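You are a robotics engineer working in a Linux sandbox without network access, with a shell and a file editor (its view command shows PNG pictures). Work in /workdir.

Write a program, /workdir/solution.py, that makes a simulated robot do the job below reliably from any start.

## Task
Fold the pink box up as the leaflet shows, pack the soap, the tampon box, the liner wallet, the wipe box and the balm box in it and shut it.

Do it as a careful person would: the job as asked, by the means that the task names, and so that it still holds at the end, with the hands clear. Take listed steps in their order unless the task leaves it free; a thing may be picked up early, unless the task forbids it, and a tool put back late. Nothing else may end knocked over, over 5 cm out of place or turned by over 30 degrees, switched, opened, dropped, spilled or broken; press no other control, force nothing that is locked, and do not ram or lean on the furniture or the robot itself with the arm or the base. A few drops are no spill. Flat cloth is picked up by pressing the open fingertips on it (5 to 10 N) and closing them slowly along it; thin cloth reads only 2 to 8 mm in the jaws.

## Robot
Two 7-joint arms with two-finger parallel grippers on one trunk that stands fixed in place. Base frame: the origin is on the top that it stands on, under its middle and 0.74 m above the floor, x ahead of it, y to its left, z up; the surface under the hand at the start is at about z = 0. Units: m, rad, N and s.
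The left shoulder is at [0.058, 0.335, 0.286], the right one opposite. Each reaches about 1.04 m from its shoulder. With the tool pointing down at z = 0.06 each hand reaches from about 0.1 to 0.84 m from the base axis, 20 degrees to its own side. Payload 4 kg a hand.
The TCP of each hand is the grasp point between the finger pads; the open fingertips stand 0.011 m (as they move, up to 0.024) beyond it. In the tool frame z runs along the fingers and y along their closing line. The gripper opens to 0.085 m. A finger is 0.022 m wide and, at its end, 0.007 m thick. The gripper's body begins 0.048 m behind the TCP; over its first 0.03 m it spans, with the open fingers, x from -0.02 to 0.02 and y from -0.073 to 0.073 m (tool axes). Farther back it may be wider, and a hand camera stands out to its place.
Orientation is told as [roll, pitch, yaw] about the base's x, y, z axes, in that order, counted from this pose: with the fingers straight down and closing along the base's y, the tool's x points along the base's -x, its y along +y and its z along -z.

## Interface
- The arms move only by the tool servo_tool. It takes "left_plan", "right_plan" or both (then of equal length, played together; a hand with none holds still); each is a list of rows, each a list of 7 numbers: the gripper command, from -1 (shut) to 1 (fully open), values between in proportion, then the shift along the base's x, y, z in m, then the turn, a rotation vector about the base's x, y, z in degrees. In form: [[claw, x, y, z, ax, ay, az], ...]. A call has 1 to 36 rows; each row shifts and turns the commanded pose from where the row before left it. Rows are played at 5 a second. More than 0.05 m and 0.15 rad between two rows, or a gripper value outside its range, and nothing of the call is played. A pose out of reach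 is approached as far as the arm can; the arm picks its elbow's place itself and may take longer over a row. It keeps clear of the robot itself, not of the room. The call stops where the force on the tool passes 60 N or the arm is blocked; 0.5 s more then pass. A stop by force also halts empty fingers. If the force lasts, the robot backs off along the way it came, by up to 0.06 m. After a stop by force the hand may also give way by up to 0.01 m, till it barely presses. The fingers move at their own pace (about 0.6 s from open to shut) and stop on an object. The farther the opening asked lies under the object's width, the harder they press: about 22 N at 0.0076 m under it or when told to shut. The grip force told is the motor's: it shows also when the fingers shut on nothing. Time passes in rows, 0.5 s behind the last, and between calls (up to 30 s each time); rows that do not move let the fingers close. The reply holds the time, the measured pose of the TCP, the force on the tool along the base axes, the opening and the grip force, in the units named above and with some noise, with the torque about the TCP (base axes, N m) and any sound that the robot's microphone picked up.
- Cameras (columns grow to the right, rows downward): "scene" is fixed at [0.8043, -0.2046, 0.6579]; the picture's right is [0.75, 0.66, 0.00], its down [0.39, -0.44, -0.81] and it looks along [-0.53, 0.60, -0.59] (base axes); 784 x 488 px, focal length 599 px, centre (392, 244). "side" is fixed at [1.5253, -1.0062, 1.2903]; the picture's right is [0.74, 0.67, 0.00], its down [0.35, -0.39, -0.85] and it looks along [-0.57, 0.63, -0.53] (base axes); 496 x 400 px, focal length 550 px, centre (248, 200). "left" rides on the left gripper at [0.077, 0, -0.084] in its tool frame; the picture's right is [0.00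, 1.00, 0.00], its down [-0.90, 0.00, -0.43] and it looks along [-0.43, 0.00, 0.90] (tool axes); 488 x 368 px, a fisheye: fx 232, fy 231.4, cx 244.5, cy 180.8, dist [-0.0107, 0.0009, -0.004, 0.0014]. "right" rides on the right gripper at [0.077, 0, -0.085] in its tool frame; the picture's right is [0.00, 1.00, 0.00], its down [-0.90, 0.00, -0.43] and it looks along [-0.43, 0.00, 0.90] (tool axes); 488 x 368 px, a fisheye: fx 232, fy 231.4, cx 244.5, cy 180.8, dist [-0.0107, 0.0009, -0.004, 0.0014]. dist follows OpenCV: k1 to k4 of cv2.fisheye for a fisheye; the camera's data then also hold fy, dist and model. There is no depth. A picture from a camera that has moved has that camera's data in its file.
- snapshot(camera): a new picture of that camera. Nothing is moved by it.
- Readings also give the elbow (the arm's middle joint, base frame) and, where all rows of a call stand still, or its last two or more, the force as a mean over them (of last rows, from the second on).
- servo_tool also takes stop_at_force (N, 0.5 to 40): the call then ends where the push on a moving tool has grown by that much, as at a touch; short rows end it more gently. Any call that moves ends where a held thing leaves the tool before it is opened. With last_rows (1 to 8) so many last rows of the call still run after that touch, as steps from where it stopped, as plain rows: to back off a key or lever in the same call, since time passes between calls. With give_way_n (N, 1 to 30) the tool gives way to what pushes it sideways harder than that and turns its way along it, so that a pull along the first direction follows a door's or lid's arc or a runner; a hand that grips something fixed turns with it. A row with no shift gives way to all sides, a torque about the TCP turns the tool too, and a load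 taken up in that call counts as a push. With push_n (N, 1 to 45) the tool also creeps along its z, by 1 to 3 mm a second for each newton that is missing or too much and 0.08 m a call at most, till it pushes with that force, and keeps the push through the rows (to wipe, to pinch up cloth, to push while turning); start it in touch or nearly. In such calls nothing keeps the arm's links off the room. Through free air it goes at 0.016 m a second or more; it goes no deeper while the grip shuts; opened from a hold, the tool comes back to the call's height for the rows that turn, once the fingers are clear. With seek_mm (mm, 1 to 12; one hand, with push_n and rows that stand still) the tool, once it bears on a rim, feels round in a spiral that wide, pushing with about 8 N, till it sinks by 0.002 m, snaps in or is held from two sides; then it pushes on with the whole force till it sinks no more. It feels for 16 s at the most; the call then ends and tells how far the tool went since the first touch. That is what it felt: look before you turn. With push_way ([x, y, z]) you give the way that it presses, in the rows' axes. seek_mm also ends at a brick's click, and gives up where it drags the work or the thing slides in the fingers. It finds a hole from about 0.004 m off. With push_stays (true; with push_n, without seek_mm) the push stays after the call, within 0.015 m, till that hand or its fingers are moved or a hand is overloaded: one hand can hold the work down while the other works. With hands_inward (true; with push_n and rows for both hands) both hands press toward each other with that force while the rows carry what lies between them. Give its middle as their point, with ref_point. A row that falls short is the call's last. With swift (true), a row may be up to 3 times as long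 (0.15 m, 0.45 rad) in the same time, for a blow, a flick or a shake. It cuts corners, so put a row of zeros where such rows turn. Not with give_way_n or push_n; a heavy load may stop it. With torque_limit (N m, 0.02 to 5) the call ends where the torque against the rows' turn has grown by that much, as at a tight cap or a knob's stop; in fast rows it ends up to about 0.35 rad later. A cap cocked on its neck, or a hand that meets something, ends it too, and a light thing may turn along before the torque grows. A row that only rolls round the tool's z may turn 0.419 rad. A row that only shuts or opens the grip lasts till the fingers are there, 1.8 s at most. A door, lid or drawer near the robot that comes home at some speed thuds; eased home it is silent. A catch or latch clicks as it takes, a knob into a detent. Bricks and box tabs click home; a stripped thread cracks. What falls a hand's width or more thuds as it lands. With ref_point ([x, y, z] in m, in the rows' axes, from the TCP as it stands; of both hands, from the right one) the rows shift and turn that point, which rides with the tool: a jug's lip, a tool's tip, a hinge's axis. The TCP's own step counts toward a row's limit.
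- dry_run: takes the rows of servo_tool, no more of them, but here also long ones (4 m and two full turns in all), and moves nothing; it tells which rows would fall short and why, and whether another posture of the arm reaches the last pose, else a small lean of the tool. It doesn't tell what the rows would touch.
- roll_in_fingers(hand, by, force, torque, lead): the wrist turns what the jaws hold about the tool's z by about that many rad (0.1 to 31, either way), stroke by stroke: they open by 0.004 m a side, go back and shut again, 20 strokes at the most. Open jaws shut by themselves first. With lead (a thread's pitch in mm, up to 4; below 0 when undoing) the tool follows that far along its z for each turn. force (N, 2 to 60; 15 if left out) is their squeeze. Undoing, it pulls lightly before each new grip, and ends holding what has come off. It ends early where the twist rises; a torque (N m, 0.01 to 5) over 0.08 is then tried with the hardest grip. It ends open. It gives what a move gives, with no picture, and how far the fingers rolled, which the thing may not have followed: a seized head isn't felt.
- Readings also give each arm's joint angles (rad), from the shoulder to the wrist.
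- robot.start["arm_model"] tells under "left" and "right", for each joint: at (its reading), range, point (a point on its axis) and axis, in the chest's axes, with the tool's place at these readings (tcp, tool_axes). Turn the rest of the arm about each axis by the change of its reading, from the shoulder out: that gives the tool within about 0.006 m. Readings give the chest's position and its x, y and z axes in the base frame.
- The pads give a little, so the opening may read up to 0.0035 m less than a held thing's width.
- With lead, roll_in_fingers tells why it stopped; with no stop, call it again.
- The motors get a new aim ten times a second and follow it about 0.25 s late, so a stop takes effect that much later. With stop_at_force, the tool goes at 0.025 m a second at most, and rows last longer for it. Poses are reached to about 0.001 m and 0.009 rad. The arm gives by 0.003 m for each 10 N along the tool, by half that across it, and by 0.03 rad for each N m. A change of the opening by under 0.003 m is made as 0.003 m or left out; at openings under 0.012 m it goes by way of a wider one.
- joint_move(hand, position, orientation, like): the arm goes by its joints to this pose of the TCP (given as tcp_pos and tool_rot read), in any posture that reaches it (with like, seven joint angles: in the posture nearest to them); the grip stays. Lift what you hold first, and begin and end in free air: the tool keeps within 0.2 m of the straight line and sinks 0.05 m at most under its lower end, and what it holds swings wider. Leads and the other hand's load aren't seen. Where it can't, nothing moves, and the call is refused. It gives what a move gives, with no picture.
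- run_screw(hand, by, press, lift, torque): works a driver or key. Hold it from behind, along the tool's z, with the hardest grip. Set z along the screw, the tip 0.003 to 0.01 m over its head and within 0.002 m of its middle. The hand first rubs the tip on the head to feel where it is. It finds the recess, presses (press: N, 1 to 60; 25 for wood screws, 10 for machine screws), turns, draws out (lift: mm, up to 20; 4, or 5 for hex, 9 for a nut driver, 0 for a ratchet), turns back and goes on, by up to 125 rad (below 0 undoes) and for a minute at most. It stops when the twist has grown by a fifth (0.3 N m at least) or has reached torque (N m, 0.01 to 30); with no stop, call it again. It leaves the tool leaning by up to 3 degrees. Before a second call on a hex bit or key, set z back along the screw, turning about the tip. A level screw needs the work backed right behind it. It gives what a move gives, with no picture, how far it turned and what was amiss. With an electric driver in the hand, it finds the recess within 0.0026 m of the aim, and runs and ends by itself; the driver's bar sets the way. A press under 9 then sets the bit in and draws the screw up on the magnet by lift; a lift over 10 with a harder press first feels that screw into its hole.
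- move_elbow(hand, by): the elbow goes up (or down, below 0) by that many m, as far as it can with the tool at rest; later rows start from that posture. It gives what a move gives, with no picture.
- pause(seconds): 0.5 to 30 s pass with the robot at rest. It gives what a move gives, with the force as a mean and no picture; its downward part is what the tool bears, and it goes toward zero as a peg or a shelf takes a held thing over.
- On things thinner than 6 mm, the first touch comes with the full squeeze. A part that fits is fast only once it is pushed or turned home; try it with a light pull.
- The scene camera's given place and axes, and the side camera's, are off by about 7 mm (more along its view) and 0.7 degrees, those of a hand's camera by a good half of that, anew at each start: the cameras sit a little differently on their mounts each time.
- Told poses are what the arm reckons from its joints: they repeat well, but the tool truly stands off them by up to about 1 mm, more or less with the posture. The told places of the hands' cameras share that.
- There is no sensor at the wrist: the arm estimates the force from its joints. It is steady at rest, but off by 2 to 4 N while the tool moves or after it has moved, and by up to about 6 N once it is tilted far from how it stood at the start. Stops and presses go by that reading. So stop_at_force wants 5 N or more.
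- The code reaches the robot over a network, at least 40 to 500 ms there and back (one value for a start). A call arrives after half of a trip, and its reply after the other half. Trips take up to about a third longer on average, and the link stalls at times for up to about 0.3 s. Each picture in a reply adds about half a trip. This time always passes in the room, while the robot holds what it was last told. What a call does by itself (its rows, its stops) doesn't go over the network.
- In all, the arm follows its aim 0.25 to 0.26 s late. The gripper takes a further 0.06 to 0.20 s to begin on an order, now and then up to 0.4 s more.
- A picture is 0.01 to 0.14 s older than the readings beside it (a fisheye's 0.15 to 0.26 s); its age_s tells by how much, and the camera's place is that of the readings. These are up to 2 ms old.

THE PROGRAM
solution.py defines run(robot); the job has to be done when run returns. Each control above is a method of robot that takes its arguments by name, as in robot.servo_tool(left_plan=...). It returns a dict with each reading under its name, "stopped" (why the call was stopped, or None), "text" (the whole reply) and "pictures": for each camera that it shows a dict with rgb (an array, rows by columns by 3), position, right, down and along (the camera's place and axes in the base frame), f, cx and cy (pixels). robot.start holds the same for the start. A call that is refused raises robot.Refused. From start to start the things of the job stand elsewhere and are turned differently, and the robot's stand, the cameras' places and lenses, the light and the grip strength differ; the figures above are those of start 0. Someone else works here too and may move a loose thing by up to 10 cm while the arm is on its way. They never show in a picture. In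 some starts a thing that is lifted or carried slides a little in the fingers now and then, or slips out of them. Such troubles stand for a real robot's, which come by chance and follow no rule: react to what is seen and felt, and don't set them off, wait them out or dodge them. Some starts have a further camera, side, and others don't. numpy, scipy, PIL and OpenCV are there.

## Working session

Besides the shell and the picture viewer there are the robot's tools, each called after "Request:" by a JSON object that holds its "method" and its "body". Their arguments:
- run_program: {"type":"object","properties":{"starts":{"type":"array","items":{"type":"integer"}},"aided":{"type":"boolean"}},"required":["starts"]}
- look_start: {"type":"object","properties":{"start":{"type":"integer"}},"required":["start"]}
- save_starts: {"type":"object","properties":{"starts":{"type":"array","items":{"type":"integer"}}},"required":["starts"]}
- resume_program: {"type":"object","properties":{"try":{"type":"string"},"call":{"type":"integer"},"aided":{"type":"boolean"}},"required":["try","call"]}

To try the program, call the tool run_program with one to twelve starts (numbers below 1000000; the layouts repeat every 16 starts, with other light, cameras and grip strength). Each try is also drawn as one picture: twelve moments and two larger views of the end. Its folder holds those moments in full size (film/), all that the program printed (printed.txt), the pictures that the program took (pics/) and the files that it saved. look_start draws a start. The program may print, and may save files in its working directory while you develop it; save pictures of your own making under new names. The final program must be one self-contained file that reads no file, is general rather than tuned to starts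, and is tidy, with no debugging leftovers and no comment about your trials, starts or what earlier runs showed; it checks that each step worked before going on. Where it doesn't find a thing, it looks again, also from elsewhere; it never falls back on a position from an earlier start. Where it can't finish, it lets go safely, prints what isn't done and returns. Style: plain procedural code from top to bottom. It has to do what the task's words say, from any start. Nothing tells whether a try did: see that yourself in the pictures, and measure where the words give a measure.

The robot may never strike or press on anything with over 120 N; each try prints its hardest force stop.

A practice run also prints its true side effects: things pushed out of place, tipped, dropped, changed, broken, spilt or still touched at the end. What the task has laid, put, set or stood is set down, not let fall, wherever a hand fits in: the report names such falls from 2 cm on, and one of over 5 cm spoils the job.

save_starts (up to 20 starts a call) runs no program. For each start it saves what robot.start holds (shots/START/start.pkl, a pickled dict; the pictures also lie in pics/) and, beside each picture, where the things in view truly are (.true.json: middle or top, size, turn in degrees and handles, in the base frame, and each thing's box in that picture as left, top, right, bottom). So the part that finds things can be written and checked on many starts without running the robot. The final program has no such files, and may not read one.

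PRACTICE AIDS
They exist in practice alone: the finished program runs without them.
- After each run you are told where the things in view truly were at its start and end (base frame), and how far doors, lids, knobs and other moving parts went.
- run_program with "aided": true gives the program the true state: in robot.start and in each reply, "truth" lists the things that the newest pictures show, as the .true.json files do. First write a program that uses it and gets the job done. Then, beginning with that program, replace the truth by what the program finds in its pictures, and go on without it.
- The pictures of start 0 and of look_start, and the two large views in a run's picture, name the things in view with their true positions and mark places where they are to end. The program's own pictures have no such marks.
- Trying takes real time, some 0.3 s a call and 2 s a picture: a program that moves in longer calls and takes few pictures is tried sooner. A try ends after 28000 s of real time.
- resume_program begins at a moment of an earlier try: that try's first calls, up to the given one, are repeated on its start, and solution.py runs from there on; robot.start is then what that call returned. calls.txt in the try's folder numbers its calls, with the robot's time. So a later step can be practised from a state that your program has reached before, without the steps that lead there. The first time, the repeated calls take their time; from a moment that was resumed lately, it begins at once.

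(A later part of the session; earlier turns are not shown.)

```bash
cd /workdir && cp solution.py keep/v051.py && wc solution.py && ls runs | grep 051 && for s in 1012 1013 1014 1015 1016 1017 1018 1019 1020 1021 1022 1023; do echo "== $s"; cat runs/051_start$s/printed.txt | head -20; done; ls runs/051_start1013; ls runs/051_start1018/pics | grep png | tail -30; cat dev/mont.py
```

```text
 1608  8664 67187 solution.py
051_start1012
051_start1013
051_start1014
051_start1015
051_start1016
051_start1017
051_start1018
051_start1019
051_start1020
051_start1021
051_start1022
051_start1023
== 1012
The box is folded, packed and shut.
== 1013
The box is folded, packed and shut.
== 1014
The box is folded, packed and shut.
== 1015
The box is folded, packed and shut.
== 1016
The box is folded, packed and shut.
== 1017
The box is folded, packed and shut.
== 1018
The box is folded, packed and shut.
== 1019
The box is folded, packed and shut.
== 1020
The box is folded, packed and shut.
== 1021
The box is folded, packed and shut.
== 1022
The box is folded, packed and shut.
== 1023
The box is folded, packed and shut.
calls.txt
film
film.png
pics
printed.txt
solution.py
051_right.png
054_right.png
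059_right.png
065_left.png
071_left.png
077_left.png
085_left.png
092_right.png
105_left.png
113_left.png
117_left.png
122_right.png
127_right.png
129_left.png
133_left.png
135_right.png
143_right.png
145_right.png
152_right.png
155_right.png
162_right.png
165_left.png
172_left.png
180_left.png
182_left.png
190_left.png
192_left.png
193_right.png
200_left.png
201_right.png
import sys
from PIL import Image
out=sys.argv[1]; cols=int(sys.argv[2]); sc=float(sys.argv[3]); fs=sys.argv[4:]
ims=[Image.open(f).convert('RGB') for f in fs]
ims=[i.resize((int(i.width*sc),int(i.height*sc)),Image.LANCZOS) for i in ims]
w=max(i.width for i in ims);h=max(i.height for i in ims)
W=Image.new('RGB',(w*cols,h*((len(ims)+cols-1)//cols)))
for j,i in enumerate(ims): W.paste(i,((j%cols)*w,(j//cols)*h))
W.save(out)
```

```bash
cd /workdir && for s in 1012 1013 1014 1015 1016 1017 1018 1019 1020 1021 1022 1023; do echo "== $s"; awk '{d=$2-p; p=$2; if($4=="snapshot") printf "| "; else printf "%.1f ",d}' runs/051_start$s/calls.txt; echo; done; head -5 runs/051_start1013/calls.txt
```

```text
== 1012
3.0 | | 3.0 | | 2.9 2.0 | | 13.6 | 2.2 1.3 1.1 5.7 1.3 3.7 | 2.3 1.3 1.1 2.5 1.3 3.5 | 2.0 1.3 1.1 2.4 1.3 3.1 | 6.0 | 2.9 0.9 7.5 2.9 | 6.5 4.2 4.8 | 3.0 0.9 7.5 3.0 | 3.9 20.7 3.1 | 3.1 0.8 8.0 4.6 2.3 | 2.8 0.9 8.7 4.6 2.9 | 3.9 1.7 0.9 7.9 0.9 4.5 4.7 1.4 4.7 2.9 | 3.7 8.1 4.2 7.9 2.3 | 8.3 2.7 2.1 | 3.2 0.9 3.5 | 8.3 2.7 2.1 | 4.4 | 4.8 3.9 | 3.4 | 2.4 1.3 1.1 2.3 1.9 2.1 | 3.8 | 2.3 1.3 1.1 2.2 1.9 2.1 | 4.0 | 2.0 1.9 1.1 3.4 1.9 2.8 | 5.3 | 2.1 1.3 1.0 5.1 1.9 2.8 | 5.1 | 2.2 2.0 1.1 3.9 2.6 2.3 | 5.5 | | 7.6 0.8 6.5 6.7 6.3 | | 2.9 
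== 1013
3.0 | | 2.9 | | 3.0 2.1 | | 10.8 | 2.0 1.2 1.0 3.6 1.3 5.5 | 2.0 1.7 1.0 4.4 1.2 4.4 | 2.0 1.2 1.0 3.4 1.2 3.1 | 6.1 | 2.9 0.8 2.3 3.0 | 2.8 0.8 8.1 2.8 | 5.4 4.2 5.0 | 2.8 0.8 7.4 2.9 | 3.9 20.5 3.0 | 2.9 0.7 7.9 5.3 2.1 | 2.7 0.9 7.8 4.6 2.7 | 3.1 1.5 1.6 0.8 7.8 0.8 4.4 5.2 4.6 2.2 | 3.5 7.8 4.1 7.8 2.2 | 8.2 2.6 2.0 | 3.0 0.8 3.6 | 8.2 2.6 2.0 | 3.8 | 4.2 4.0 | 3.4 | 2.2 1.2 1.2 2.6 1.8 2.0 | 3.8 | 1.9 | 1.3 | 3.1 1.2 1.0 2.7 2.6 2.1 | 3.1 | 2.1 1.7 1.0 2.5 1.8 2.0 | 4.9 | 1.9 1.7 1.0 4.0 1.8 2.0 | 4.6 | 2.0 1.2 1.0 3.4 1.8 2.1 | 5.5 | | 7.3 0.8 6.3 6.6 6.2 | | 2.5 
== 1014
3.0 | | 3.2 | | 2.9 2.4 | | 11.1 | 2.0 1.3 1.1 3.8 1.2 3.7 | 2.2 1.7 1.1 2.3 1.2 4.1 | 2.9 1.8 1.1 2.4 1.3 3.6 | 5.9 | 2.9 7.7 2.0 | 5.6 4.5 5.0 | 2.9 0.8 7.5 2.8 | 4.0 20.6 3.1 | 3.6 0.9 7.9 5.4 2.8 | 2.7 0.9 8.6 4.7 2.8 | 4.0 1.6 0.9 7.9 1.1 4.4 5.3 2.8 | 4.0 8.6 4.1 7.9 2.2 | 8.2 2.6 2.1 | 3.2 0.9 3.4 | 8.3 2.6 2.1 | 3.7 | 4.1 3.8 | 3.3 | 2.3 1.3 1.2 2.7 1.8 2.1 | 3.4 | 2.0 1.8 1.2 2.9 2.0 2.1 | 4.2 | 2.4 1.8 1.1 3.4 2.6 2.1 | 5.0 | 2.2 1.8 1.0 4.3 1.8 2.1 1.9 | 5.0 | 2.2 1.2 1.1 3.9 1.8 2.3 | 5.4 | | 7.6 0.9 7.2 6.6 7.2 | | 2.8 
== 1015
3.0 | | 3.0 | | 2.9 2.8 | | 11.0 | 2.2 1.8 1.1 2.7 1.2 5.3 | 2.2 1.3 1.1 0.6 1.5 | 1.8 | 2.1 1.3 1.1 4.5 1.3 5.2 | 2.7 1.8 1.1 3.6 1.3 3.0 | 5.9 | 2.9 7.5 2.2 | 5.3 4.0 5.7 | 2.9 0.9 7.4 2.1 | 4.0 20.6 3.9 | 3.0 0.8 7.9 4.9 2.0 | 2.8 0.9 8.0 4.7 2.8 | 3.1 1.8 1.7 0.8 8.0 0.8 5.0 5.3 4.7 2.1 | 3.8 8.1 3.4 7.8 2.3 | 8.3 2.7 2.1 | 3.2 0.9 3.8 | 8.2 2.8 2.2 | 4.6 1.8 | 5.0 3.7 | 3.4 | 2.2 1.8 1.0 3.1 2.6 2.1 | 3.4 | 2.1 1.7 1.1 2.8 1.9 2.8 | 3.4 | 2.0 2.1 1.8 2.7 | 3.6 | 3.4 | 2.8 1.8 1.1 3.6 1.8 2.1 | 5.4 | 2.8 1.3 1.0 2.7 1.4 | 3.2 | 3.3 | 2.8 1.8 1.0 3.7 1.9 2.8 | 6.5 | 2.3 2.1 1.0 4.7 1.8 2.3 | 5.7 | | 7.7 0.9 0.9 6.4 6.7 6.3 | | 2.5 
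== 1016
3.0 | | 3.0 | | 2.9 2.0 | | 11.0 | 2.1 1.8 1.1 2.2 1.3 5.8 | 2.0 1.3 1.1 4.8 1.3 4.0 | 2.3 | 2.1 | 3.4 1.7 1.8 2.5 1.2 2.9 | 6.0 | 3.1 7.4 2.5 | 5.3 3.8 5.7 | 3.7 0.8 7.5 2.1 | 3.9 20.7 3.8 | 3.7 0.8 7.9 4.7 2.2 | 2.9 0.9 7.9 4.6 2.2 | 3.3 1.7 1.7 0.9 7.8 0.9 4.5 5.4 4.7 2.8 | 4.5 8.0 4.1 8.0 2.3 | 8.2 2.6 2.1 | 3.2 0.9 3.4 | 8.3 2.7 2.0 | 4.5 1.8 | 5.4 3.9 | 3.4 | 2.3 1.3 1.0 2.5 1.8 2.1 | 3.5 | 2.3 1.7 1.1 2.0 1.9 2.1 | 3.6 | 2.1 1.3 1.0 2.9 1.9 2.0 | 5.5 | 1.6 1.7 | 1.4 | 3.1 1.3 1.1 4.2 1.8 2.9 | 5.9 | 2.3 1.3 1.2 4.4 1.9 2.3 | 5.5 | | 7.5 0.8 7.2 6.7 6.2 | | 2.9 
== 1017
3.1 | | 3.0 | | 3.0 2.1 | | 10.5 | 2.3 1.4 1.3 1.6 | 2.1 | 2.3 1.8 1.1 2.8 1.3 5.8 | 2.2 1.3 1.1 4.8 1.3 4.2 | 2.8 1.3 1.3 3.3 1.3 3.0 | 6.0 | 3.0 0.9 7.6 2.9 | 6.1 4.1 5.1 | 3.0 0.9 7.7 2.2 | 4.1 20.7 3.1 | 3.1 0.9 8.0 4.7 2.1 | 2.8 0.9 8.7 4.8 2.9 | 4.3 1.7 0.9 8.0 0.9 4.5 4.7 1.5 4.7 2.3 | 3.8 8.8 3.4 8.3 2.3 | 8.4 2.7 2.1 | 3.3 0.9 4.1 | 8.4 2.7 2.2 | 4.6 | 4.1 4.7 | 3.4 | 2.3 1.3 1.1 3.1 2.7 2.1 | 3.4 | 2.1 1.4 1.0 2.7 2.7 2.9 | 4.1 | 2.1 2.0 1.1 3.1 1.9 2.1 | 5.8 | 2.9 1.3 1.1 5.1 1.9 2.1 | 5.0 | 2.3 1.3 1.3 2.1 1.9 | 3.0 | 4.5 | 3.2 1.3 1.1 3.5 2.7 2.3 | 5.8 | | 8.2 0.9 1.0 6.6 6.7 6.4 | | 2.7 
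== 1018
7.5 1.2 7.3 3.4 | | 3.1 | | 3.2 | | 9.7 | 2.7 2.7 1.2 2.4 1.4 3.8 | 1.9 | 1.7 | 4.0 1.9 1.2 2.0 1.4 3.8 | 2.3 1.4 1.2 3.1 1.4 3.0 | 6.4 | 3.3 7.7 3.0 | 6.5 3.0 5.8 | 3.8 1.1 7.6 3.0 | 4.3 20.7 3.3 | 4.0 1.0 8.1 5.6 3.0 | 3.1 1.0 8.8 4.8 2.3 | 3.8 1.8 1.0 8.2 1.0 4.7 5.4 4.8 3.0 | 4.0 8.8 4.4 8.1 2.4 | 8.5 2.8 2.4 | 3.3 1.0 3.6 | 8.6 2.8 2.3 | 4.7 | 4.9 3.8 | 4.4 | 3.1 1.4 1.2 2.6 2.0 2.3 | 3.6 | 2.4 1.4 1.3 2.9 2.8 2.3 | 3.5 | 2.2 1.9 1.2 3.0 2.1 2.2 | 5.0 | 2.4 1.5 1.2 2.2 1.4 5.1 | 2.3 1.5 1.2 3.8 2.0 2.2 | 4.7 | 2.5 1.4 1.2 3.2 2.0 2.5 | 5.9 | | 7.9 1.0 6.5 6.8 6.5 | | 2.7 
== 1019
3.0 | | 2.9 | | 2.8 1.8 | | 9.9 | 2.2 1.9 1.0 1.9 1.2 4.0 | 1.5 | 2.1 | 4.1 1.2 1.0 2.0 1.2 3.8 | 2.8 1.2 1.0 2.7 1.2 3.6 | 6.5 | 2.8 0.8 7.4 2.0 | 5.5 3.6 5.4 | 3.5 0.8 7.4 2.0 | 3.8 20.6 3.8 | 3.5 0.8 7.8 4.7 2.2 | 2.7 0.8 7.8 4.6 2.7 | 3.8 1.7 0.8 7.8 0.8 4.4 5.2 4.8 2.8 | 4.5 8.2 3.3 8.4 3.0 | 8.1 3.4 2.0 | 3.0 0.8 3.6 | 8.3 2.6 2.0 | 3.8 | 4.0 3.8 | 3.3 | 2.1 1.2 1.0 2.2 1.8 2.1 | 3.5 | 1.9 | 2.1 | 3.2 1.7 1.7 2.0 | 3.5 | 4.0 | 1.7 | 1.4 | 2.6 1.2 1.0 2.0 1.8 2.2 | 1.7 | 4.4 | 2.2 | 2.0 | 5.0 | 1.9 1.7 1.0 2.9 1.8 2.0 | 4.2 | 1.9 1.2 1.0 4.0 1.8 2.1 | 5.3 | 2.1 1.2 1.0 3.6 1.8 2.4 | 5.4 | | 8.1 0.8 7.0 6.6 7.1 | | 2.2 
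== 1020
3.1 | | 2.8 | | 2.8 2.1 | | 9.5 | 2.0 1.2 1.0 2.9 2.0 3.6 | 2.1 1.2 1.2 2.4 1.2 4.4 | 2.3 1.7 1.0 3.4 1.2 2.9 | 5.8 | 2.8 0.8 7.5 2.1 | 5.5 3.6 5.0 | 2.9 0.8 7.4 2.8 | 3.8 20.6 3.2 | 2.9 0.9 7.8 4.6 2.1 | 2.6 0.8 8.6 4.6 2.1 | 3.9 1.6 1.5 7.9 0.8 4.6 5.2 4.8 2.8 | 4.4 8.1 3.3 7.8 2.2 | 8.2 2.6 2.0 | 3.0 0.8 3.4 | 8.2 2.6 2.2 | 4.3 | 4.4 4.0 | 3.3 | 2.1 1.2 1.0 2.2 1.8 1.9 | 3.5 | 2.2 1.2 1.0 2.3 1.8 2.0 | 3.7 | 2.2 1.8 1.0 3.6 2.5 2.0 | 5.4 | 2.1 1.2 1.0 5.4 2.5 2.0 | 5.2 | 2.1 1.2 1.0 4.7 1.8 2.4 | 5.4 | | 7.4 0.8 6.5 6.6 6.4 | | 3.2 
== 1021
3.0 | | 3.2 | | 3.1 2.2 | | 9.5 | 2.2 1.4 1.1 2.5 1.4 4.5 | 2.1 1.4 1.1 3.3 1.4 3.3 | 2.3 1.8 1.2 2.3 1.3 3.0 | 6.2 | 3.4 7.5 2.4 | 5.8 3.8 5.5 | 3.8 0.9 7.6 2.9 | 4.1 20.8 3.2 | 3.0 1.0 7.9 5.5 2.2 | 2.9 1.0 8.0 4.7 2.3 | 4.0 2.6 0.9 8.1 1.0 4.5 5.4 4.7 2.4 | 4.0 8.2 3.5 8.1 2.6 | 8.4 2.8 2.1 | 3.3 0.9 3.6 | 8.5 2.8 2.1 | 3.9 | 4.2 3.8 | 3.7 | 2.5 1.3 1.2 3.5 2.7 2.3 | 3.9 | 2.3 1.4 1.1 2.3 2.0 2.7 | 3.3 | 2.3 1.8 1.2 2.7 2.0 2.1 | 5.4 | 2.1 1.3 1.4 3.6 1.9 2.2 | 5.1 | 2.3 1.4 1.1 4.2 1.9 2.4 | 5.8 | | 7.7 1.0 6.4 6.8 6.5 | | 3.0 
== 1022
3.0 | | 2.8 | | 2.9 2.1 | | 9.1 | 2.2 1.7 1.0 2.2 1.2 5.2 | 2.0 1.1 1.2 1.5 | 2.0 | 2.0 1.7 0.9 4.2 1.2 4.3 | 1.9 1.2 0.9 3.5 1.2 3.0 | 5.7 | 3.0 0.7 7.4 2.7 | 6.1 7.8 5.2 8.2 1.5 | 2.8 0.8 7.3 2.8 | 3.8 20.6 3.8 | 3.6 0.7 7.8 4.7 2.0 | 2.6 0.8 7.9 4.6 2.7 | 3.8 1.6 0.8 7.8 0.8 4.4 5.2 2.7 | 3.5 8.6 4.0 7.9 2.2 | 8.2 2.6 2.0 | 3.0 0.8 3.5 | 8.1 2.6 2.0 | 4.4 | 4.6 4.5 | 3.2 | 2.1 1.2 1.0 2.3 1.8 2.0 | 3.5 | 2.1 1.6 1.0 1.8 1.9 2.0 | 3.2 | 1.9 1.7 1.0 2.8 1.7 2.0 | 4.6 | 1.8 1.7 1.0 4.2 1.9 2.0 | 4.7 | 2.0 1.2 0.9 4.0 1.7 2.2 | 5.3 | | 7.4 0.8 0.8 6.4 6.6 6.2 | | 2.5 
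== 1023
3.0 | | 2.9 | | 2.8 2.3 | | 8.8 | 2.2 1.2 1.0 2.1 1.2 5.7 | 2.0 1.7 1.0 4.6 1.2 3.9 | 3.0 1.7 1.0 2.0 1.3 3.5 | 6.3 | 3.1 0.8 7.5 2.8 | 5.9 4.2 4.8 | 2.9 1.0 7.4 2.8 | 3.9 20.6 3.0 | 2.9 0.8 7.8 5.4 2.2 | 2.7 1.0 7.9 4.7 2.8 | 3.8 1.7 1.5 8.2 0.8 4.5 4.7 1.4 4.7 2.8 | 4.4 8.1 3.2 8.0 2.3 | 8.1 2.6 2.0 | 3.0 0.8 3.4 | 8.3 2.6 2.0 | 3.9 | 4.2 3.8 | 3.5 | 2.0 1.2 1.0 3.4 1.8 2.7 | 1.9 | 5.5 | 1.8 | 1.5 | 6.0 | 2.2 1.2 1.0 2.8 2.6 2.0 | 3.3 | 2.1 1.7 1.0 3.5 2.5 2.1 | 5.5 | 2.0 1.2 1.8 4.3 1.8 2.8 | 5.6 | 2.2 1.2 1.0 3.2 1.2 5.0 | 2.1 1.3 1.0 3.0 1.8 2.4 | 5.5 | | 8.1 0.8 0.8 6.4 7.3 6.3 | | 2.4 
1 3.0 s servo_tool
2 3.1 s snapshot
3 3.2 s snapshot
4 6.1 s servo_tool
5 6.2 s snapshot
```

```bash
cd /workdir && E=""; O=""; for s in 1012 1013 1014 1015 1016 1017 1018 1019 1020 1021 1022 1023; do d=runs/051_start$s/pics; E="$E $(ls $d/*_left.png | tail -1)"; O="$O $(ls $d/*_left.png | tail -3 | head -1)"; done; python3 dev/mont.py /tmp/end51.png 4 0.9 $E; python3 dev/mont.py /tmp/open51.png 4 0.9 $O; echo $E; echo $O; ls runs/051_start1018/film; cmp solution.py runs/051_start1018/solution.py && echo same
```

```text
runs/051_start1012/pics/185_left.png runs/051_start1013/pics/194_left.png runs/051_start1014/pics/185_left.png runs/051_start1015/pics/216_left.png runs/051_start1016/pics/195_left.png runs/051_start1017/pics/205_left.png runs/051_start1018/pics/200_left.png runs/051_start1019/pics/216_left.png runs/051_start1020/pics/186_left.png runs/051_start1021/pics/185_left.png runs/051_start1022/pics/193_left.png runs/051_start1023/pics/203_left.png
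runs/051_start1012/pics/175_left.png runs/051_start1013/pics/184_left.png runs/051_start1014/pics/175_left.png runs/051_start1015/pics/205_left.png runs/051_start1016/pics/185_left.png runs/051_start1017/pics/194_left.png runs/051_start1018/pics/190_left.png runs/051_start1019/pics/206_left.png runs/051_start1020/pics/176_left.png runs/051_start1021/pics/174_left.png runs/051_start1022/pics/182_left.png runs/051_start1023/pics/192_left.png
00_0s.png
01_23s.png
02_54s.png
03_71s.png
04_90s.png
05_133s.png
06_170s.png
07_223s.png
08_269s.png
09_320s.png
10_400s.png
11_462s.png
same
```

View /tmp/end51.png

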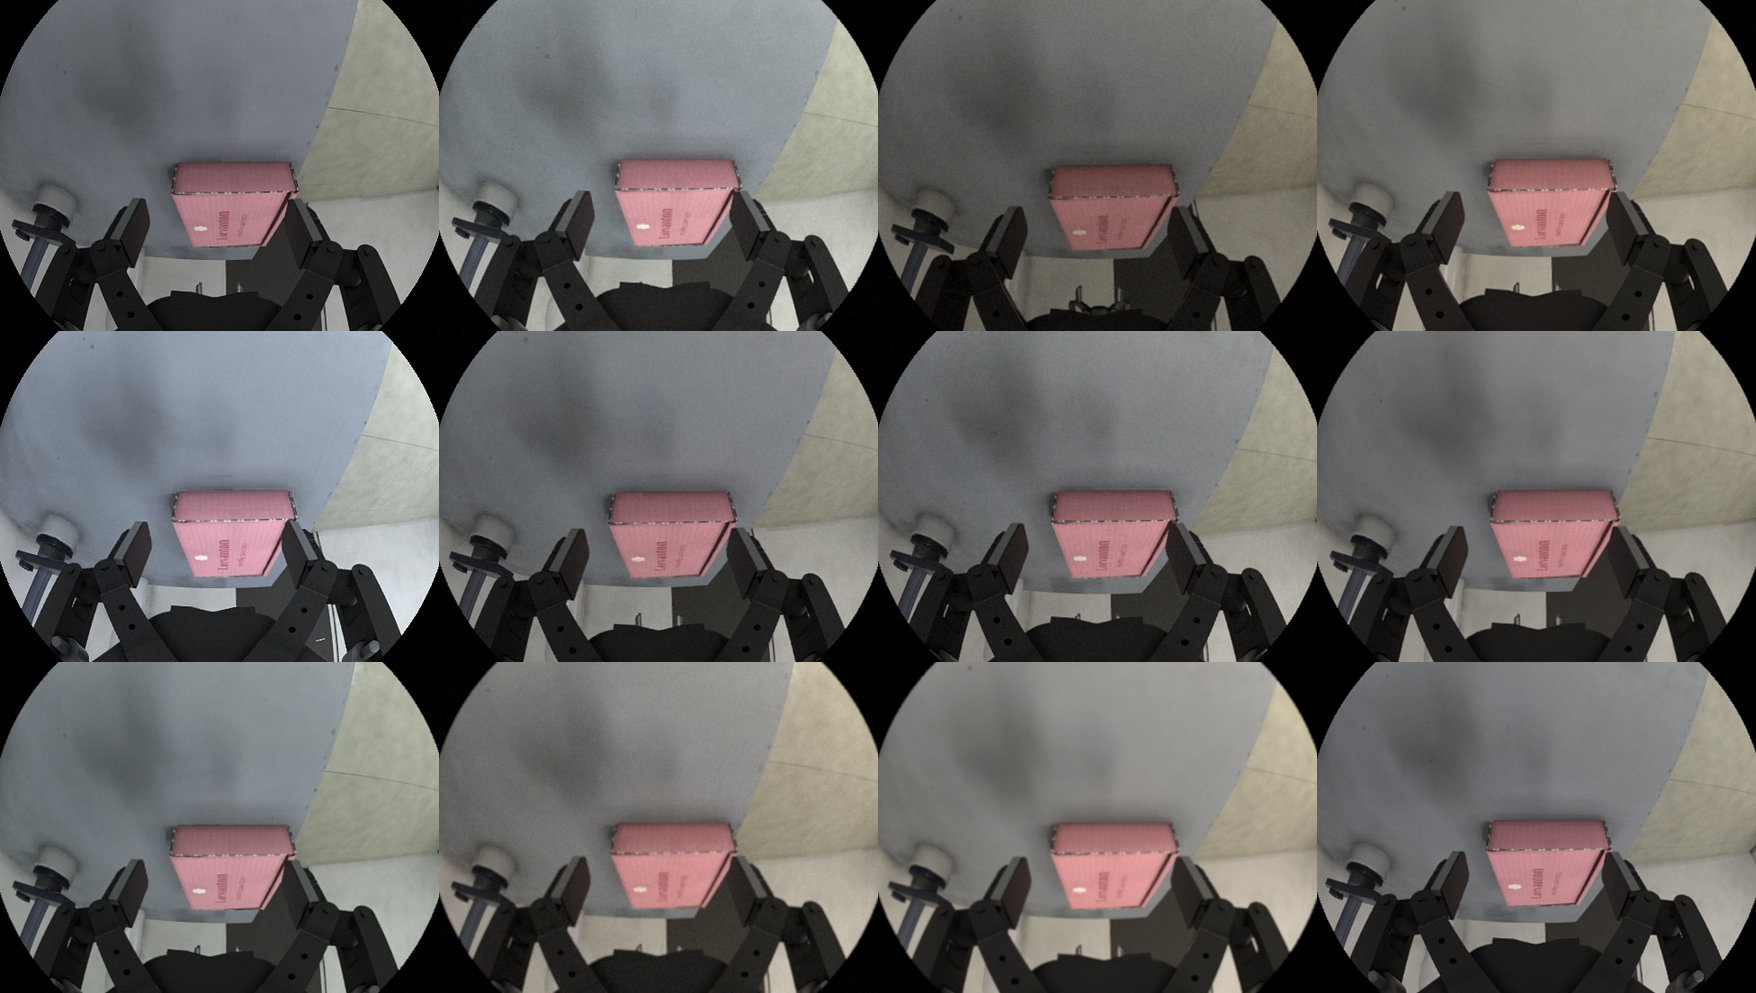

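View /tmp/open51.png

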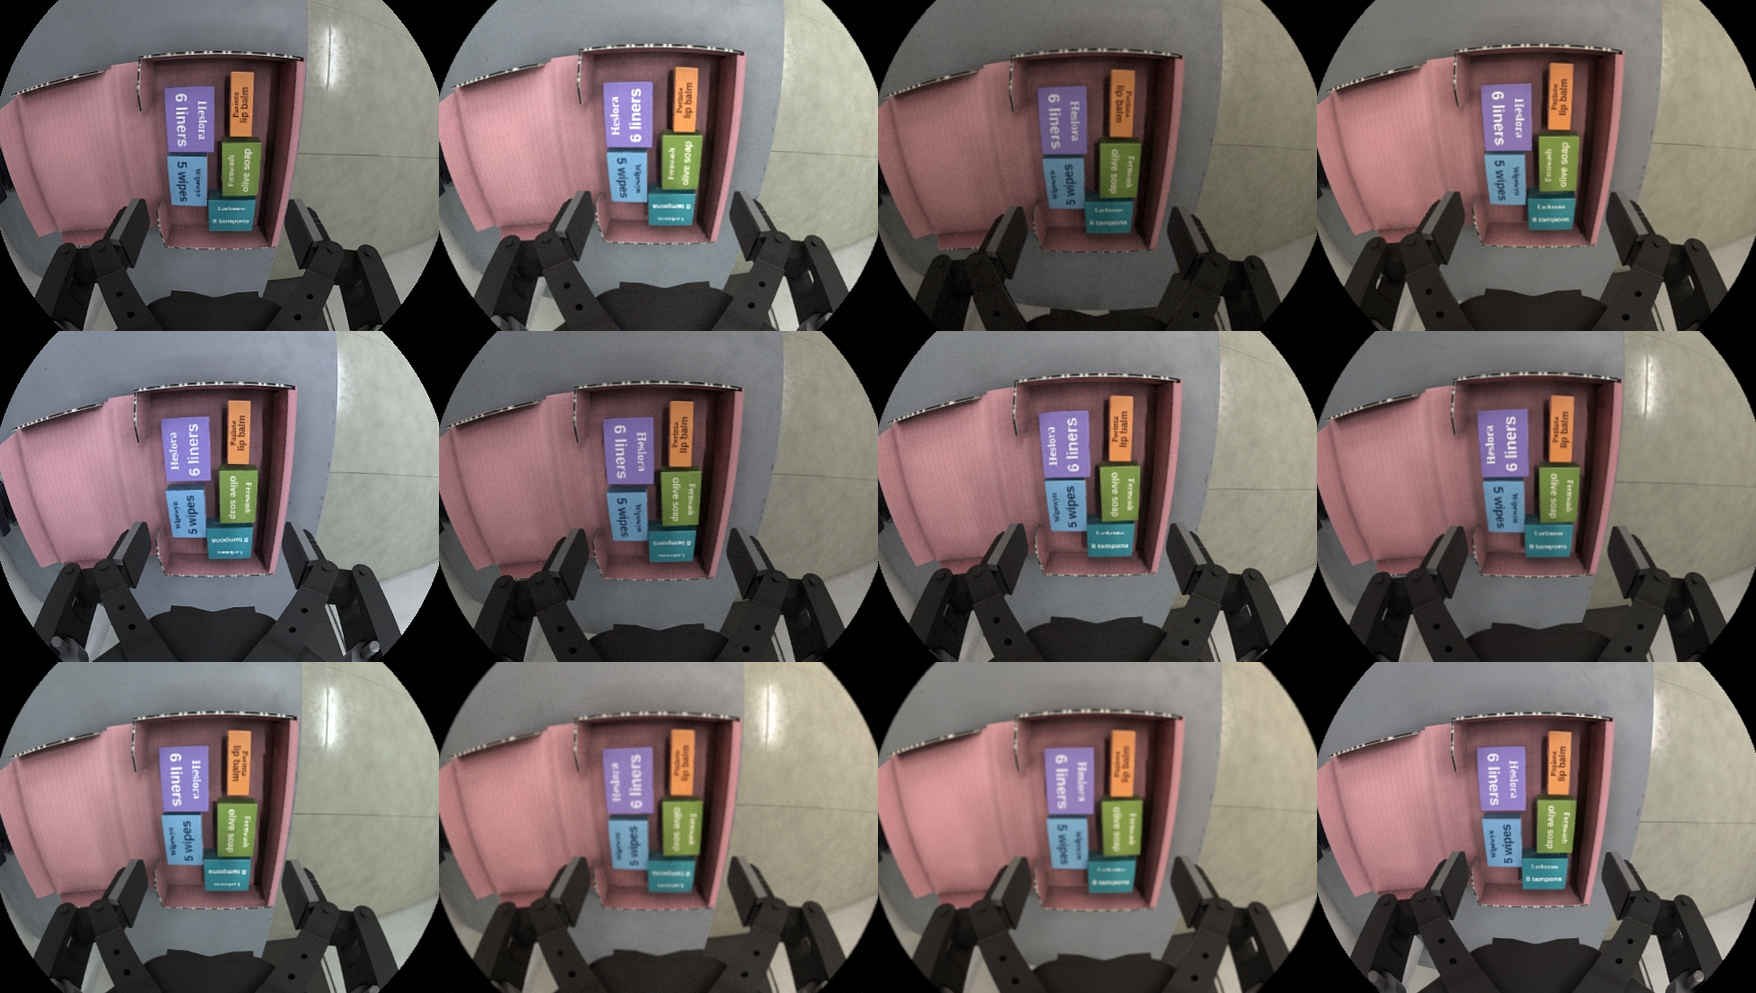

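```bash
cd /workdir && for s in 1013 1015 1017 1019 1022; do echo "== $s"; ls runs/051_start$s/pics | grep png | tr '\n' ' '; echo; awk '{d=$2-p; p=$2; if($4=="snapshot") {n++; printf "[%d] ",n} else printf "%.1f ",d}' runs/051_start$s/calls.txt; echo; done; grep -n "^def " solution.py | sed -n 1,200p
```

```text
== 1013
000_left.png 000_right.png 000_scene.png 000_side.png 002_left.png 003_right.png 006_left.png 007_right.png 011_left.png 012_right.png 015_right.png 024_right.png 033_right.png 041_right.png 044_right.png 050_right.png 057_right.png 063_left.png 069_left.png 075_left.png 082_left.png 090_right.png 104_left.png 111_left.png 116_left.png 120_right.png 125_right.png 127_left.png 131_left.png 133_right.png 140_right.png 143_right.png 145_right.png 147_right.png 154_right.png 157_right.png 164_right.png 166_left.png 174_left.png 176_left.png 184_left.png 186_left.png 187_right.png 194_left.png 195_right.png 
3.0 [1] [2] 2.9 [3] [4] 3.0 2.1 [5] [6] 10.8 [7] 2.0 1.2 1.0 3.6 1.3 5.5 [8] 2.0 1.7 1.0 4.4 1.2 4.4 [9] 2.0 1.2 1.0 3.4 1.2 3.1 [10] 6.1 [11] 2.9 0.8 2.3 3.0 [12] 2.8 0.8 8.1 2.8 [13] 5.4 4.2 5.0 [14] 2.8 0.8 7.4 2.9 [15] 3.9 20.5 3.0 [16] 2.9 0.7 7.9 5.3 2.1 [17] 2.7 0.9 7.8 4.6 2.7 [18] 3.1 1.5 1.6 0.8 7.8 0.8 4.4 5.2 4.6 2.2 [19] 3.5 7.8 4.1 7.8 2.2 [20] 8.2 2.6 2.0 [21] 3.0 0.8 3.6 [22] 8.2 2.6 2.0 [23] 3.8 [24] 4.2 4.0 [25] 3.4 [26] 2.2 1.2 1.2 2.6 1.8 2.0 [27] 3.8 [28] 1.9 [29] 1.3 [30] 3.1 1.2 1.0 2.7 2.6 2.1 [31] 3.1 [32] 2.1 1.7 1.0 2.5 1.8 2.0 [33] 4.9 [34] 1.9 1.7 1.0 4.0 1.8 2.0 [35] 4.6 [36] 2.0 1.2 1.0 3.4 1.8 2.1 [37] 5.5 [38] [39] 7.3 0.8 6.3 6.6 6.2 [40] [41] 2.5 
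== 1015
000_left.png 000_right.png 000_scene.png 000_side.png 002_left.png 003_right.png 006_left.png 007_right.png 011_left.png 012_right.png 015_right.png 024_right.png 031_right.png 033_right.png 043_right.png 052_right.png 055_right.png 060_right.png 066_left.png 072_left.png 077_left.png 084_left.png 092_right.png 106_left.png 114_left.png 119_left.png 123_right.png 128_right.png 131_left.png 135_left.png 137_right.png 145_right.png 147_right.png 155_right.png 157_right.png 162_right.png 164_right.png 167_right.png 174_right.png 177_left.png 183_left.png 185_left.png 187_left.png 195_left.png 197_left.png 205_left.png 207_left.png 208_right.png 216_left.png 217_right.png 
3.0 [1] [2] 3.0 [3] [4] 2.9 2.8 [5] [6] 11.0 [7] 2.2 1.8 1.1 2.7 1.2 5.3 [8] 2.2 1.3 1.1 0.6 1.5 [9] 1.8 [10] 2.1 1.3 1.1 4.5 1.3 5.2 [11] 2.7 1.8 1.1 3.6 1.3 3.0 [12] 5.9 [13] 2.9 7.5 2.2 [14] 5.3 4.0 5.7 [15] 2.9 0.9 7.4 2.1 [16] 4.0 20.6 3.9 [17] 3.0 0.8 7.9 4.9 2.0 [18] 2.8 0.9 8.0 4.7 2.8 [19] 3.1 1.8 1.7 0.8 8.0 0.8 5.0 5.3 4.7 2.1 [20] 3.8 8.1 3.4 7.8 2.3 [21] 8.3 2.7 2.1 [22] 3.2 0.9 3.8 [23] 8.2 2.8 2.2 [24] 4.6 1.8 [25] 5.0 3.7 [26] 3.4 [27] 2.2 1.8 1.0 3.1 2.6 2.1 [28] 3.4 [29] 2.1 1.7 1.1 2.8 1.9 2.8 [30] 3.4 [31] 2.0 2.1 1.8 2.7 [32] 3.6 [33] 3.4 [34] 2.8 1.8 1.1 3.6 1.8 2.1 [35] 5.4 [36] 2.8 1.3 1.0 2.7 1.4 [37] 3.2 [38] 3.3 [39] 2.8 1.8 1.0 3.7 1.9 2.8 [40] 6.5 [41] 2.3 2.1 1.0 4.7 1.8 2.3 [42] 5.7 [43] [44] 7.7 0.9 0.9 6.4 6.7 6.3 [45] [46] 2.5 
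== 1017
000_left.png 000_right.png 000_scene.png 000_side.png 002_left.png 003_right.png 006_left.png 007_right.png 011_left.png 012_right.png 015_right.png 021_right.png 023_right.png 033_right.png 042_right.png 051_right.png 054_right.png 060_right.png 066_left.png 072_left.png 077_left.png 084_left.png 092_right.png 106_left.png 114_left.png 119_left.png 123_right.png 128_right.png 130_left.png 134_left.png 136_right.png 144_right.png 146_right.png 153_right.png 156_right.png 163_right.png 166_left.png 173_left.png 176_left.png 182_left.png 184_left.png 186_left.png 194_left.png 196_left.png 197_right.png 205_left.png 206_right.png 
3.1 [1] [2] 3.0 [3] [4] 3.0 2.1 [5] [6] 10.5 [7] 2.3 1.4 1.3 1.6 [8] 2.1 [9] 2.3 1.8 1.1 2.8 1.3 5.8 [10] 2.2 1.3 1.1 4.8 1.3 4.2 [11] 2.8 1.3 1.3 3.3 1.3 3.0 [12] 6.0 [13] 3.0 0.9 7.6 2.9 [14] 6.1 4.1 5.1 [15] 3.0 0.9 7.7 2.2 [16] 4.1 20.7 3.1 [17] 3.1 0.9 8.0 4.7 2.1 [18] 2.8 0.9 8.7 4.8 2.9 [19] 4.3 1.7 0.9 8.0 0.9 4.5 4.7 1.5 4.7 2.3 [20] 3.8 8.8 3.4 8.3 2.3 [21] 8.4 2.7 2.1 [22] 3.3 0.9 4.1 [23] 8.4 2.7 2.2 [24] 4.6 [25] 4.1 4.7 [26] 3.4 [27] 2.3 1.3 1.1 3.1 2.7 2.1 [28] 3.4 [29] 2.1 1.4 1.0 2.7 2.7 2.9 [30] 4.1 [31] 2.1 2.0 1.1 3.1 1.9 2.1 [32] 5.8 [33] 2.9 1.3 1.1 5.1 1.9 2.1 [34] 5.0 [35] 2.3 1.3 1.3 2.1 1.9 [36] 3.0 [37] 4.5 [38] 3.2 1.3 1.1 3.5 2.7 2.3 [39] 5.8 [40] [41] 8.2 0.9 1.0 6.6 6.7 6.4 [42] [43] 2.7 
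== 1019
000_left.png 000_right.png 000_scene.png 000_side.png 002_left.png 003_right.png 006_left.png 007_right.png 010_left.png 011_right.png 015_right.png 024_right.png 026_right.png 028_right.png 037_right.png 046_right.png 049_right.png 055_right.png 061_left.png 067_left.png 073_left.png 081_left.png 089_right.png 102_left.png 110_left.png 115_left.png 119_right.png 124_right.png 126_left.png 130_left.png 132_right.png 139_right.png 142_right.png 144_right.png 146_right.png 151_right.png 154_right.png 156_right.png 158_right.png 160_right.png 168_right.png 170_right.png 172_right.png 174_right.png 176_right.png 178_right.png 186_right.png 188_left.png 196_left.png 198_left.png 206_left.png 208_left.png 209_right.png 216_left.png 217_right.png 
3.0 [1] [2] 2.9 [3] [4] 2.8 1.8 [5] [6] 9.9 [7] 2.2 1.9 1.0 1.9 1.2 4.0 [8] 1.5 [9] 2.1 [10] 4.1 1.2 1.0 2.0 1.2 3.8 [11] 2.8 1.2 1.0 2.7 1.2 3.6 [12] 6.5 [13] 2.8 0.8 7.4 2.0 [14] 5.5 3.6 5.4 [15] 3.5 0.8 7.4 2.0 [16] 3.8 20.6 3.8 [17] 3.5 0.8 7.8 4.7 2.2 [18] 2.7 0.8 7.8 4.6 2.7 [19] 3.8 1.7 0.8 7.8 0.8 4.4 5.2 4.8 2.8 [20] 4.5 8.2 3.3 8.4 3.0 [21] 8.1 3.4 2.0 [22] 3.0 0.8 3.6 [23] 8.3 2.6 2.0 [24] 3.8 [25] 4.0 3.8 [26] 3.3 [27] 2.1 1.2 1.0 2.2 1.8 2.1 [28] 3.5 [29] 1.9 [30] 2.1 [31] 3.2 1.7 1.7 2.0 [32] 3.5 [33] 4.0 [34] 1.7 [35] 1.4 [36] 2.6 1.2 1.0 2.0 1.8 2.2 [37] 1.7 [38] 4.4 [39] 2.2 [40] 2.0 [41] 5.0 [42] 1.9 1.7 1.0 2.9 1.8 2.0 [43] 4.2 [44] 1.9 1.2 1.0 4.0 1.8 2.1 [45] 5.3 [46] 2.1 1.2 1.0 3.6 1.8 2.4 [47] 5.4 [48] [49] 8.1 0.8 7.0 6.6 7.1 [50] [51] 2.2 
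== 1022
000_left.png 000_right.png 000_scene.png 000_side.png 002_left.png 003_right.png 006_left.png 007_right.png 011_left.png 012_right.png 015_right.png 024_right.png 030_right.png 032_right.png 042_right.png 050_right.png 053_right.png 059_right.png 068_right.png 074_right.png 079_left.png 086_left.png 094_right.png 105_left.png 113_left.png 117_left.png 122_right.png 127_right.png 129_left.png 133_left.png 135_right.png 142_right.png 145_right.png 152_right.png 154_right.png 162_right.png 164_left.png 172_left.png 174_left.png 182_left.png 184_left.png 185_right.png 193_left.png 194_right.png 
3.0 [1] [2] 2.8 [3] [4] 2.9 2.1 [5] [6] 9.1 [7] 2.2 1.7 1.0 2.2 1.2 5.2 [8] 2.0 1.1 1.2 1.5 [9] 2.0 [10] 2.0 1.7 0.9 4.2 1.2 4.3 [11] 1.9 1.2 0.9 3.5 1.2 3.0 [12] 5.7 [13] 3.0 0.7 7.4 2.7 [14] 6.1 7.8 5.2 8.2 1.5 [15] 2.8 0.8 7.3 2.8 [16] 3.8 20.6 3.8 [17] 3.6 0.7 7.8 4.7 2.0 [18] 2.6 0.8 7.9 4.6 2.7 [19] 3.8 1.6 0.8 7.8 0.8 4.4 5.2 2.7 [20] 3.5 8.6 4.0 7.9 2.2 [21] 8.2 2.6 2.0 [22] 3.0 0.8 3.5 [23] 8.1 2.6 2.0 [24] 4.4 [25] 4.6 4.5 [26] 3.2 [27] 2.1 1.2 1.0 2.3 1.8 2.0 [28] 3.5 [29] 2.1 1.6 1.0 1.8 1.9 2.0 [30] 3.2 [31] 1.9 1.7 1.0 2.8 1.7 2.0 [32] 4.6 [33] 1.8 1.7 1.0 4.2 1.9 2.0 [34] 4.7 [35] 2.0 1.2 0.9 4.0 1.7 2.2 [36] 5.3 [37] [38] 7.4 0.8 0.8 6.4 6.6 6.2 [39] [40] 2.5 
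51:def sin(angle):
55:def cos(angle):
59:def wrap(angle, period=360):
63:def bearing(vector):
67:def toward(angle):
71:def rotation(x, y, z):
76:def turned(point, angle, about=(0, 0)):
81:def frame_yaw():
86:def place_of(body):
90:def to_base(point):
94:def to_box(point):
100:def tool_axes(heading, lean_x, lean_y):
104:def heading_and_lean(axes):
110:def tip_length(opening):
115:def tcp_of(pose):
120:def reading(hand, name):
124:def gap(hand):
129:def push_on(hand):
133:def measured(hand):
138:def adopt_measured(hand, opening):
149:def wrist_of(hand, target):
154:def strain(hand, target):
162:def off_shoulder(hand, target):
169:def first_in_reach(hand, targets):
173:def pose(hand, point, heading=OUTWARD, out=0, back=0, opening=0, edge=0):
185:def here(hand, z=None, opening=None):
193:def drawn_back(target, by):
198:def move(hand, path, other=None, speed=220):
216:def move_both(path_of, speed=220):
221:def capped(vector, length):
225:def rows_for(hand, poses):
237:def note(reply):
243:def play(carrying=False):
270:def wait(seconds):
274:def rise(z):
279:def press(hand, target, force):
293:def untwist(hand):
307:def settle(elbow_leeway=130):
330:def dense(corners, spacing):
339:def carton_panels():
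374:def carton_faces(box):
387:def thing_axes(thing):
391:def thing_faces(thing):
400:def level_thing(name, place, yaw, ground=0, size=None):
406:def faces_of(body):
412:def camera_frame(view, mount=None):
419:def distorted(view, angle):
423:def project(view, points, mount=None):
431:def sample(image, pixels, outside=0):
436:def table_grid(z, step):
442:def log_colours(view):
446:def table_grey(views):
458:def segment(view):
477:def snapshot(hand):
483:def picture(hand):
487:def unseen(view, name):
496:def draw(view, faces, zoom=1):
507:def overlaps(views, bodies):
522:def best_of(views, body, changes):
528:def edge_distance(view, name):
537:def match_edges(view, body, field, reach):
561:def fit(views, body, leeway, calibrate=False):
598:def seen_from_above(views, name, grid):
607:def rough_place(views, body, z, yaws):
630:def find_thing(views, name, may_lean=False):
659:def survey():
671:def find_everything():
689:def rest_pose(hand):
695:def locate(view, folds):
706:def look(hand, *folds, y=0):
735:def hand_for(thing):
739:def footprint(thing):
744:def clearance(points, name, z=0):
758:def finger_points(grip):
765:def lies_flat(thing):
769:def at_box(thing):
774:def grip_pose(thing, heading, lean, opening):
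781:def choose_grip(hand, thing):
802:def travel(hand, target):
809:def search(name):
819:def approach(name):
847:def holds(hand, width):
851:def pick_up(hand, name, heading, lean, width):
868:def put_down(hand, width, target, beside):
877:def over_walls(hand, target):
889:def carry(hand, name, grip, target, offset=(0, 0)):
913:def set_aside(hand, name, grip):
944:def in_the_way():
951:def clear_work_area():
970:def is_packed(thing):
978:def pack(hand, name, grip):
993:def place_open_box():
1003:def pack_things():
1046:def behind_panel(angle, radius):
1052:def lift_panel(hand, finger, length, overlap):
1070:def floor_hold(hand, x, y, out):
1076:def side_finger(hand, distance, z):
1080:def side_over(hand):
1084:def side_release(hand):
1089:def side_of(hand):
1094:def fold_side(hand):
1115:def drag_box(hand, x, y, yaw):
1126:def box_is_at(x):
1131:def holds_card(hand, thickness):
1135:def bring_box():
1163:def fold_sides():
1181:def ear_path(hand, end):
1194:def sweep_ears(hand):
1211:def fold_ears():
1224:def on_inner_wall(front, curl, radius):
1231:def roll_front(raised):
1265:def wall_jaws(hand, outer, opening, z=7):
1270:def pinch_front(hand, leave=None):
1281:def lock_front(leave):
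1297:def fold_front():
1317:def pitched(hand, point, pitch, out=0, opening=0):
1323:def tray_grip(tilt, opening=0, above=0):
1329:def flap_grip(tilt, angle, radius=190, opening=0):
1335:def fold_back():
1376:def past_other_hand(hand):
1380:def look_at_wing(hand):
1392:def fold_wing(hand):
1414:def fold_wings():
1427:def on_lid(rise_angle, radius, off):
1432:def lid_finger(point, back=0):
1436:def lid_press(angle, radius, off=0):
1441:def behind_lid(*angles):
1447:def front_finger(y, z, forward=8):
1451:def centre_box():
1463:def lid_path(rise_angle):
1482:def swing_lid(rise_angle):
1499:def tuck_lid():
1509:def press_lid():
1514:def leave_lid():
1520:def things_show(views):
1527:def lid_rise():
1546:def shut_lid():
1578:def wake_up(robot):
1588:def let_go():
1597:def run(robot):
```

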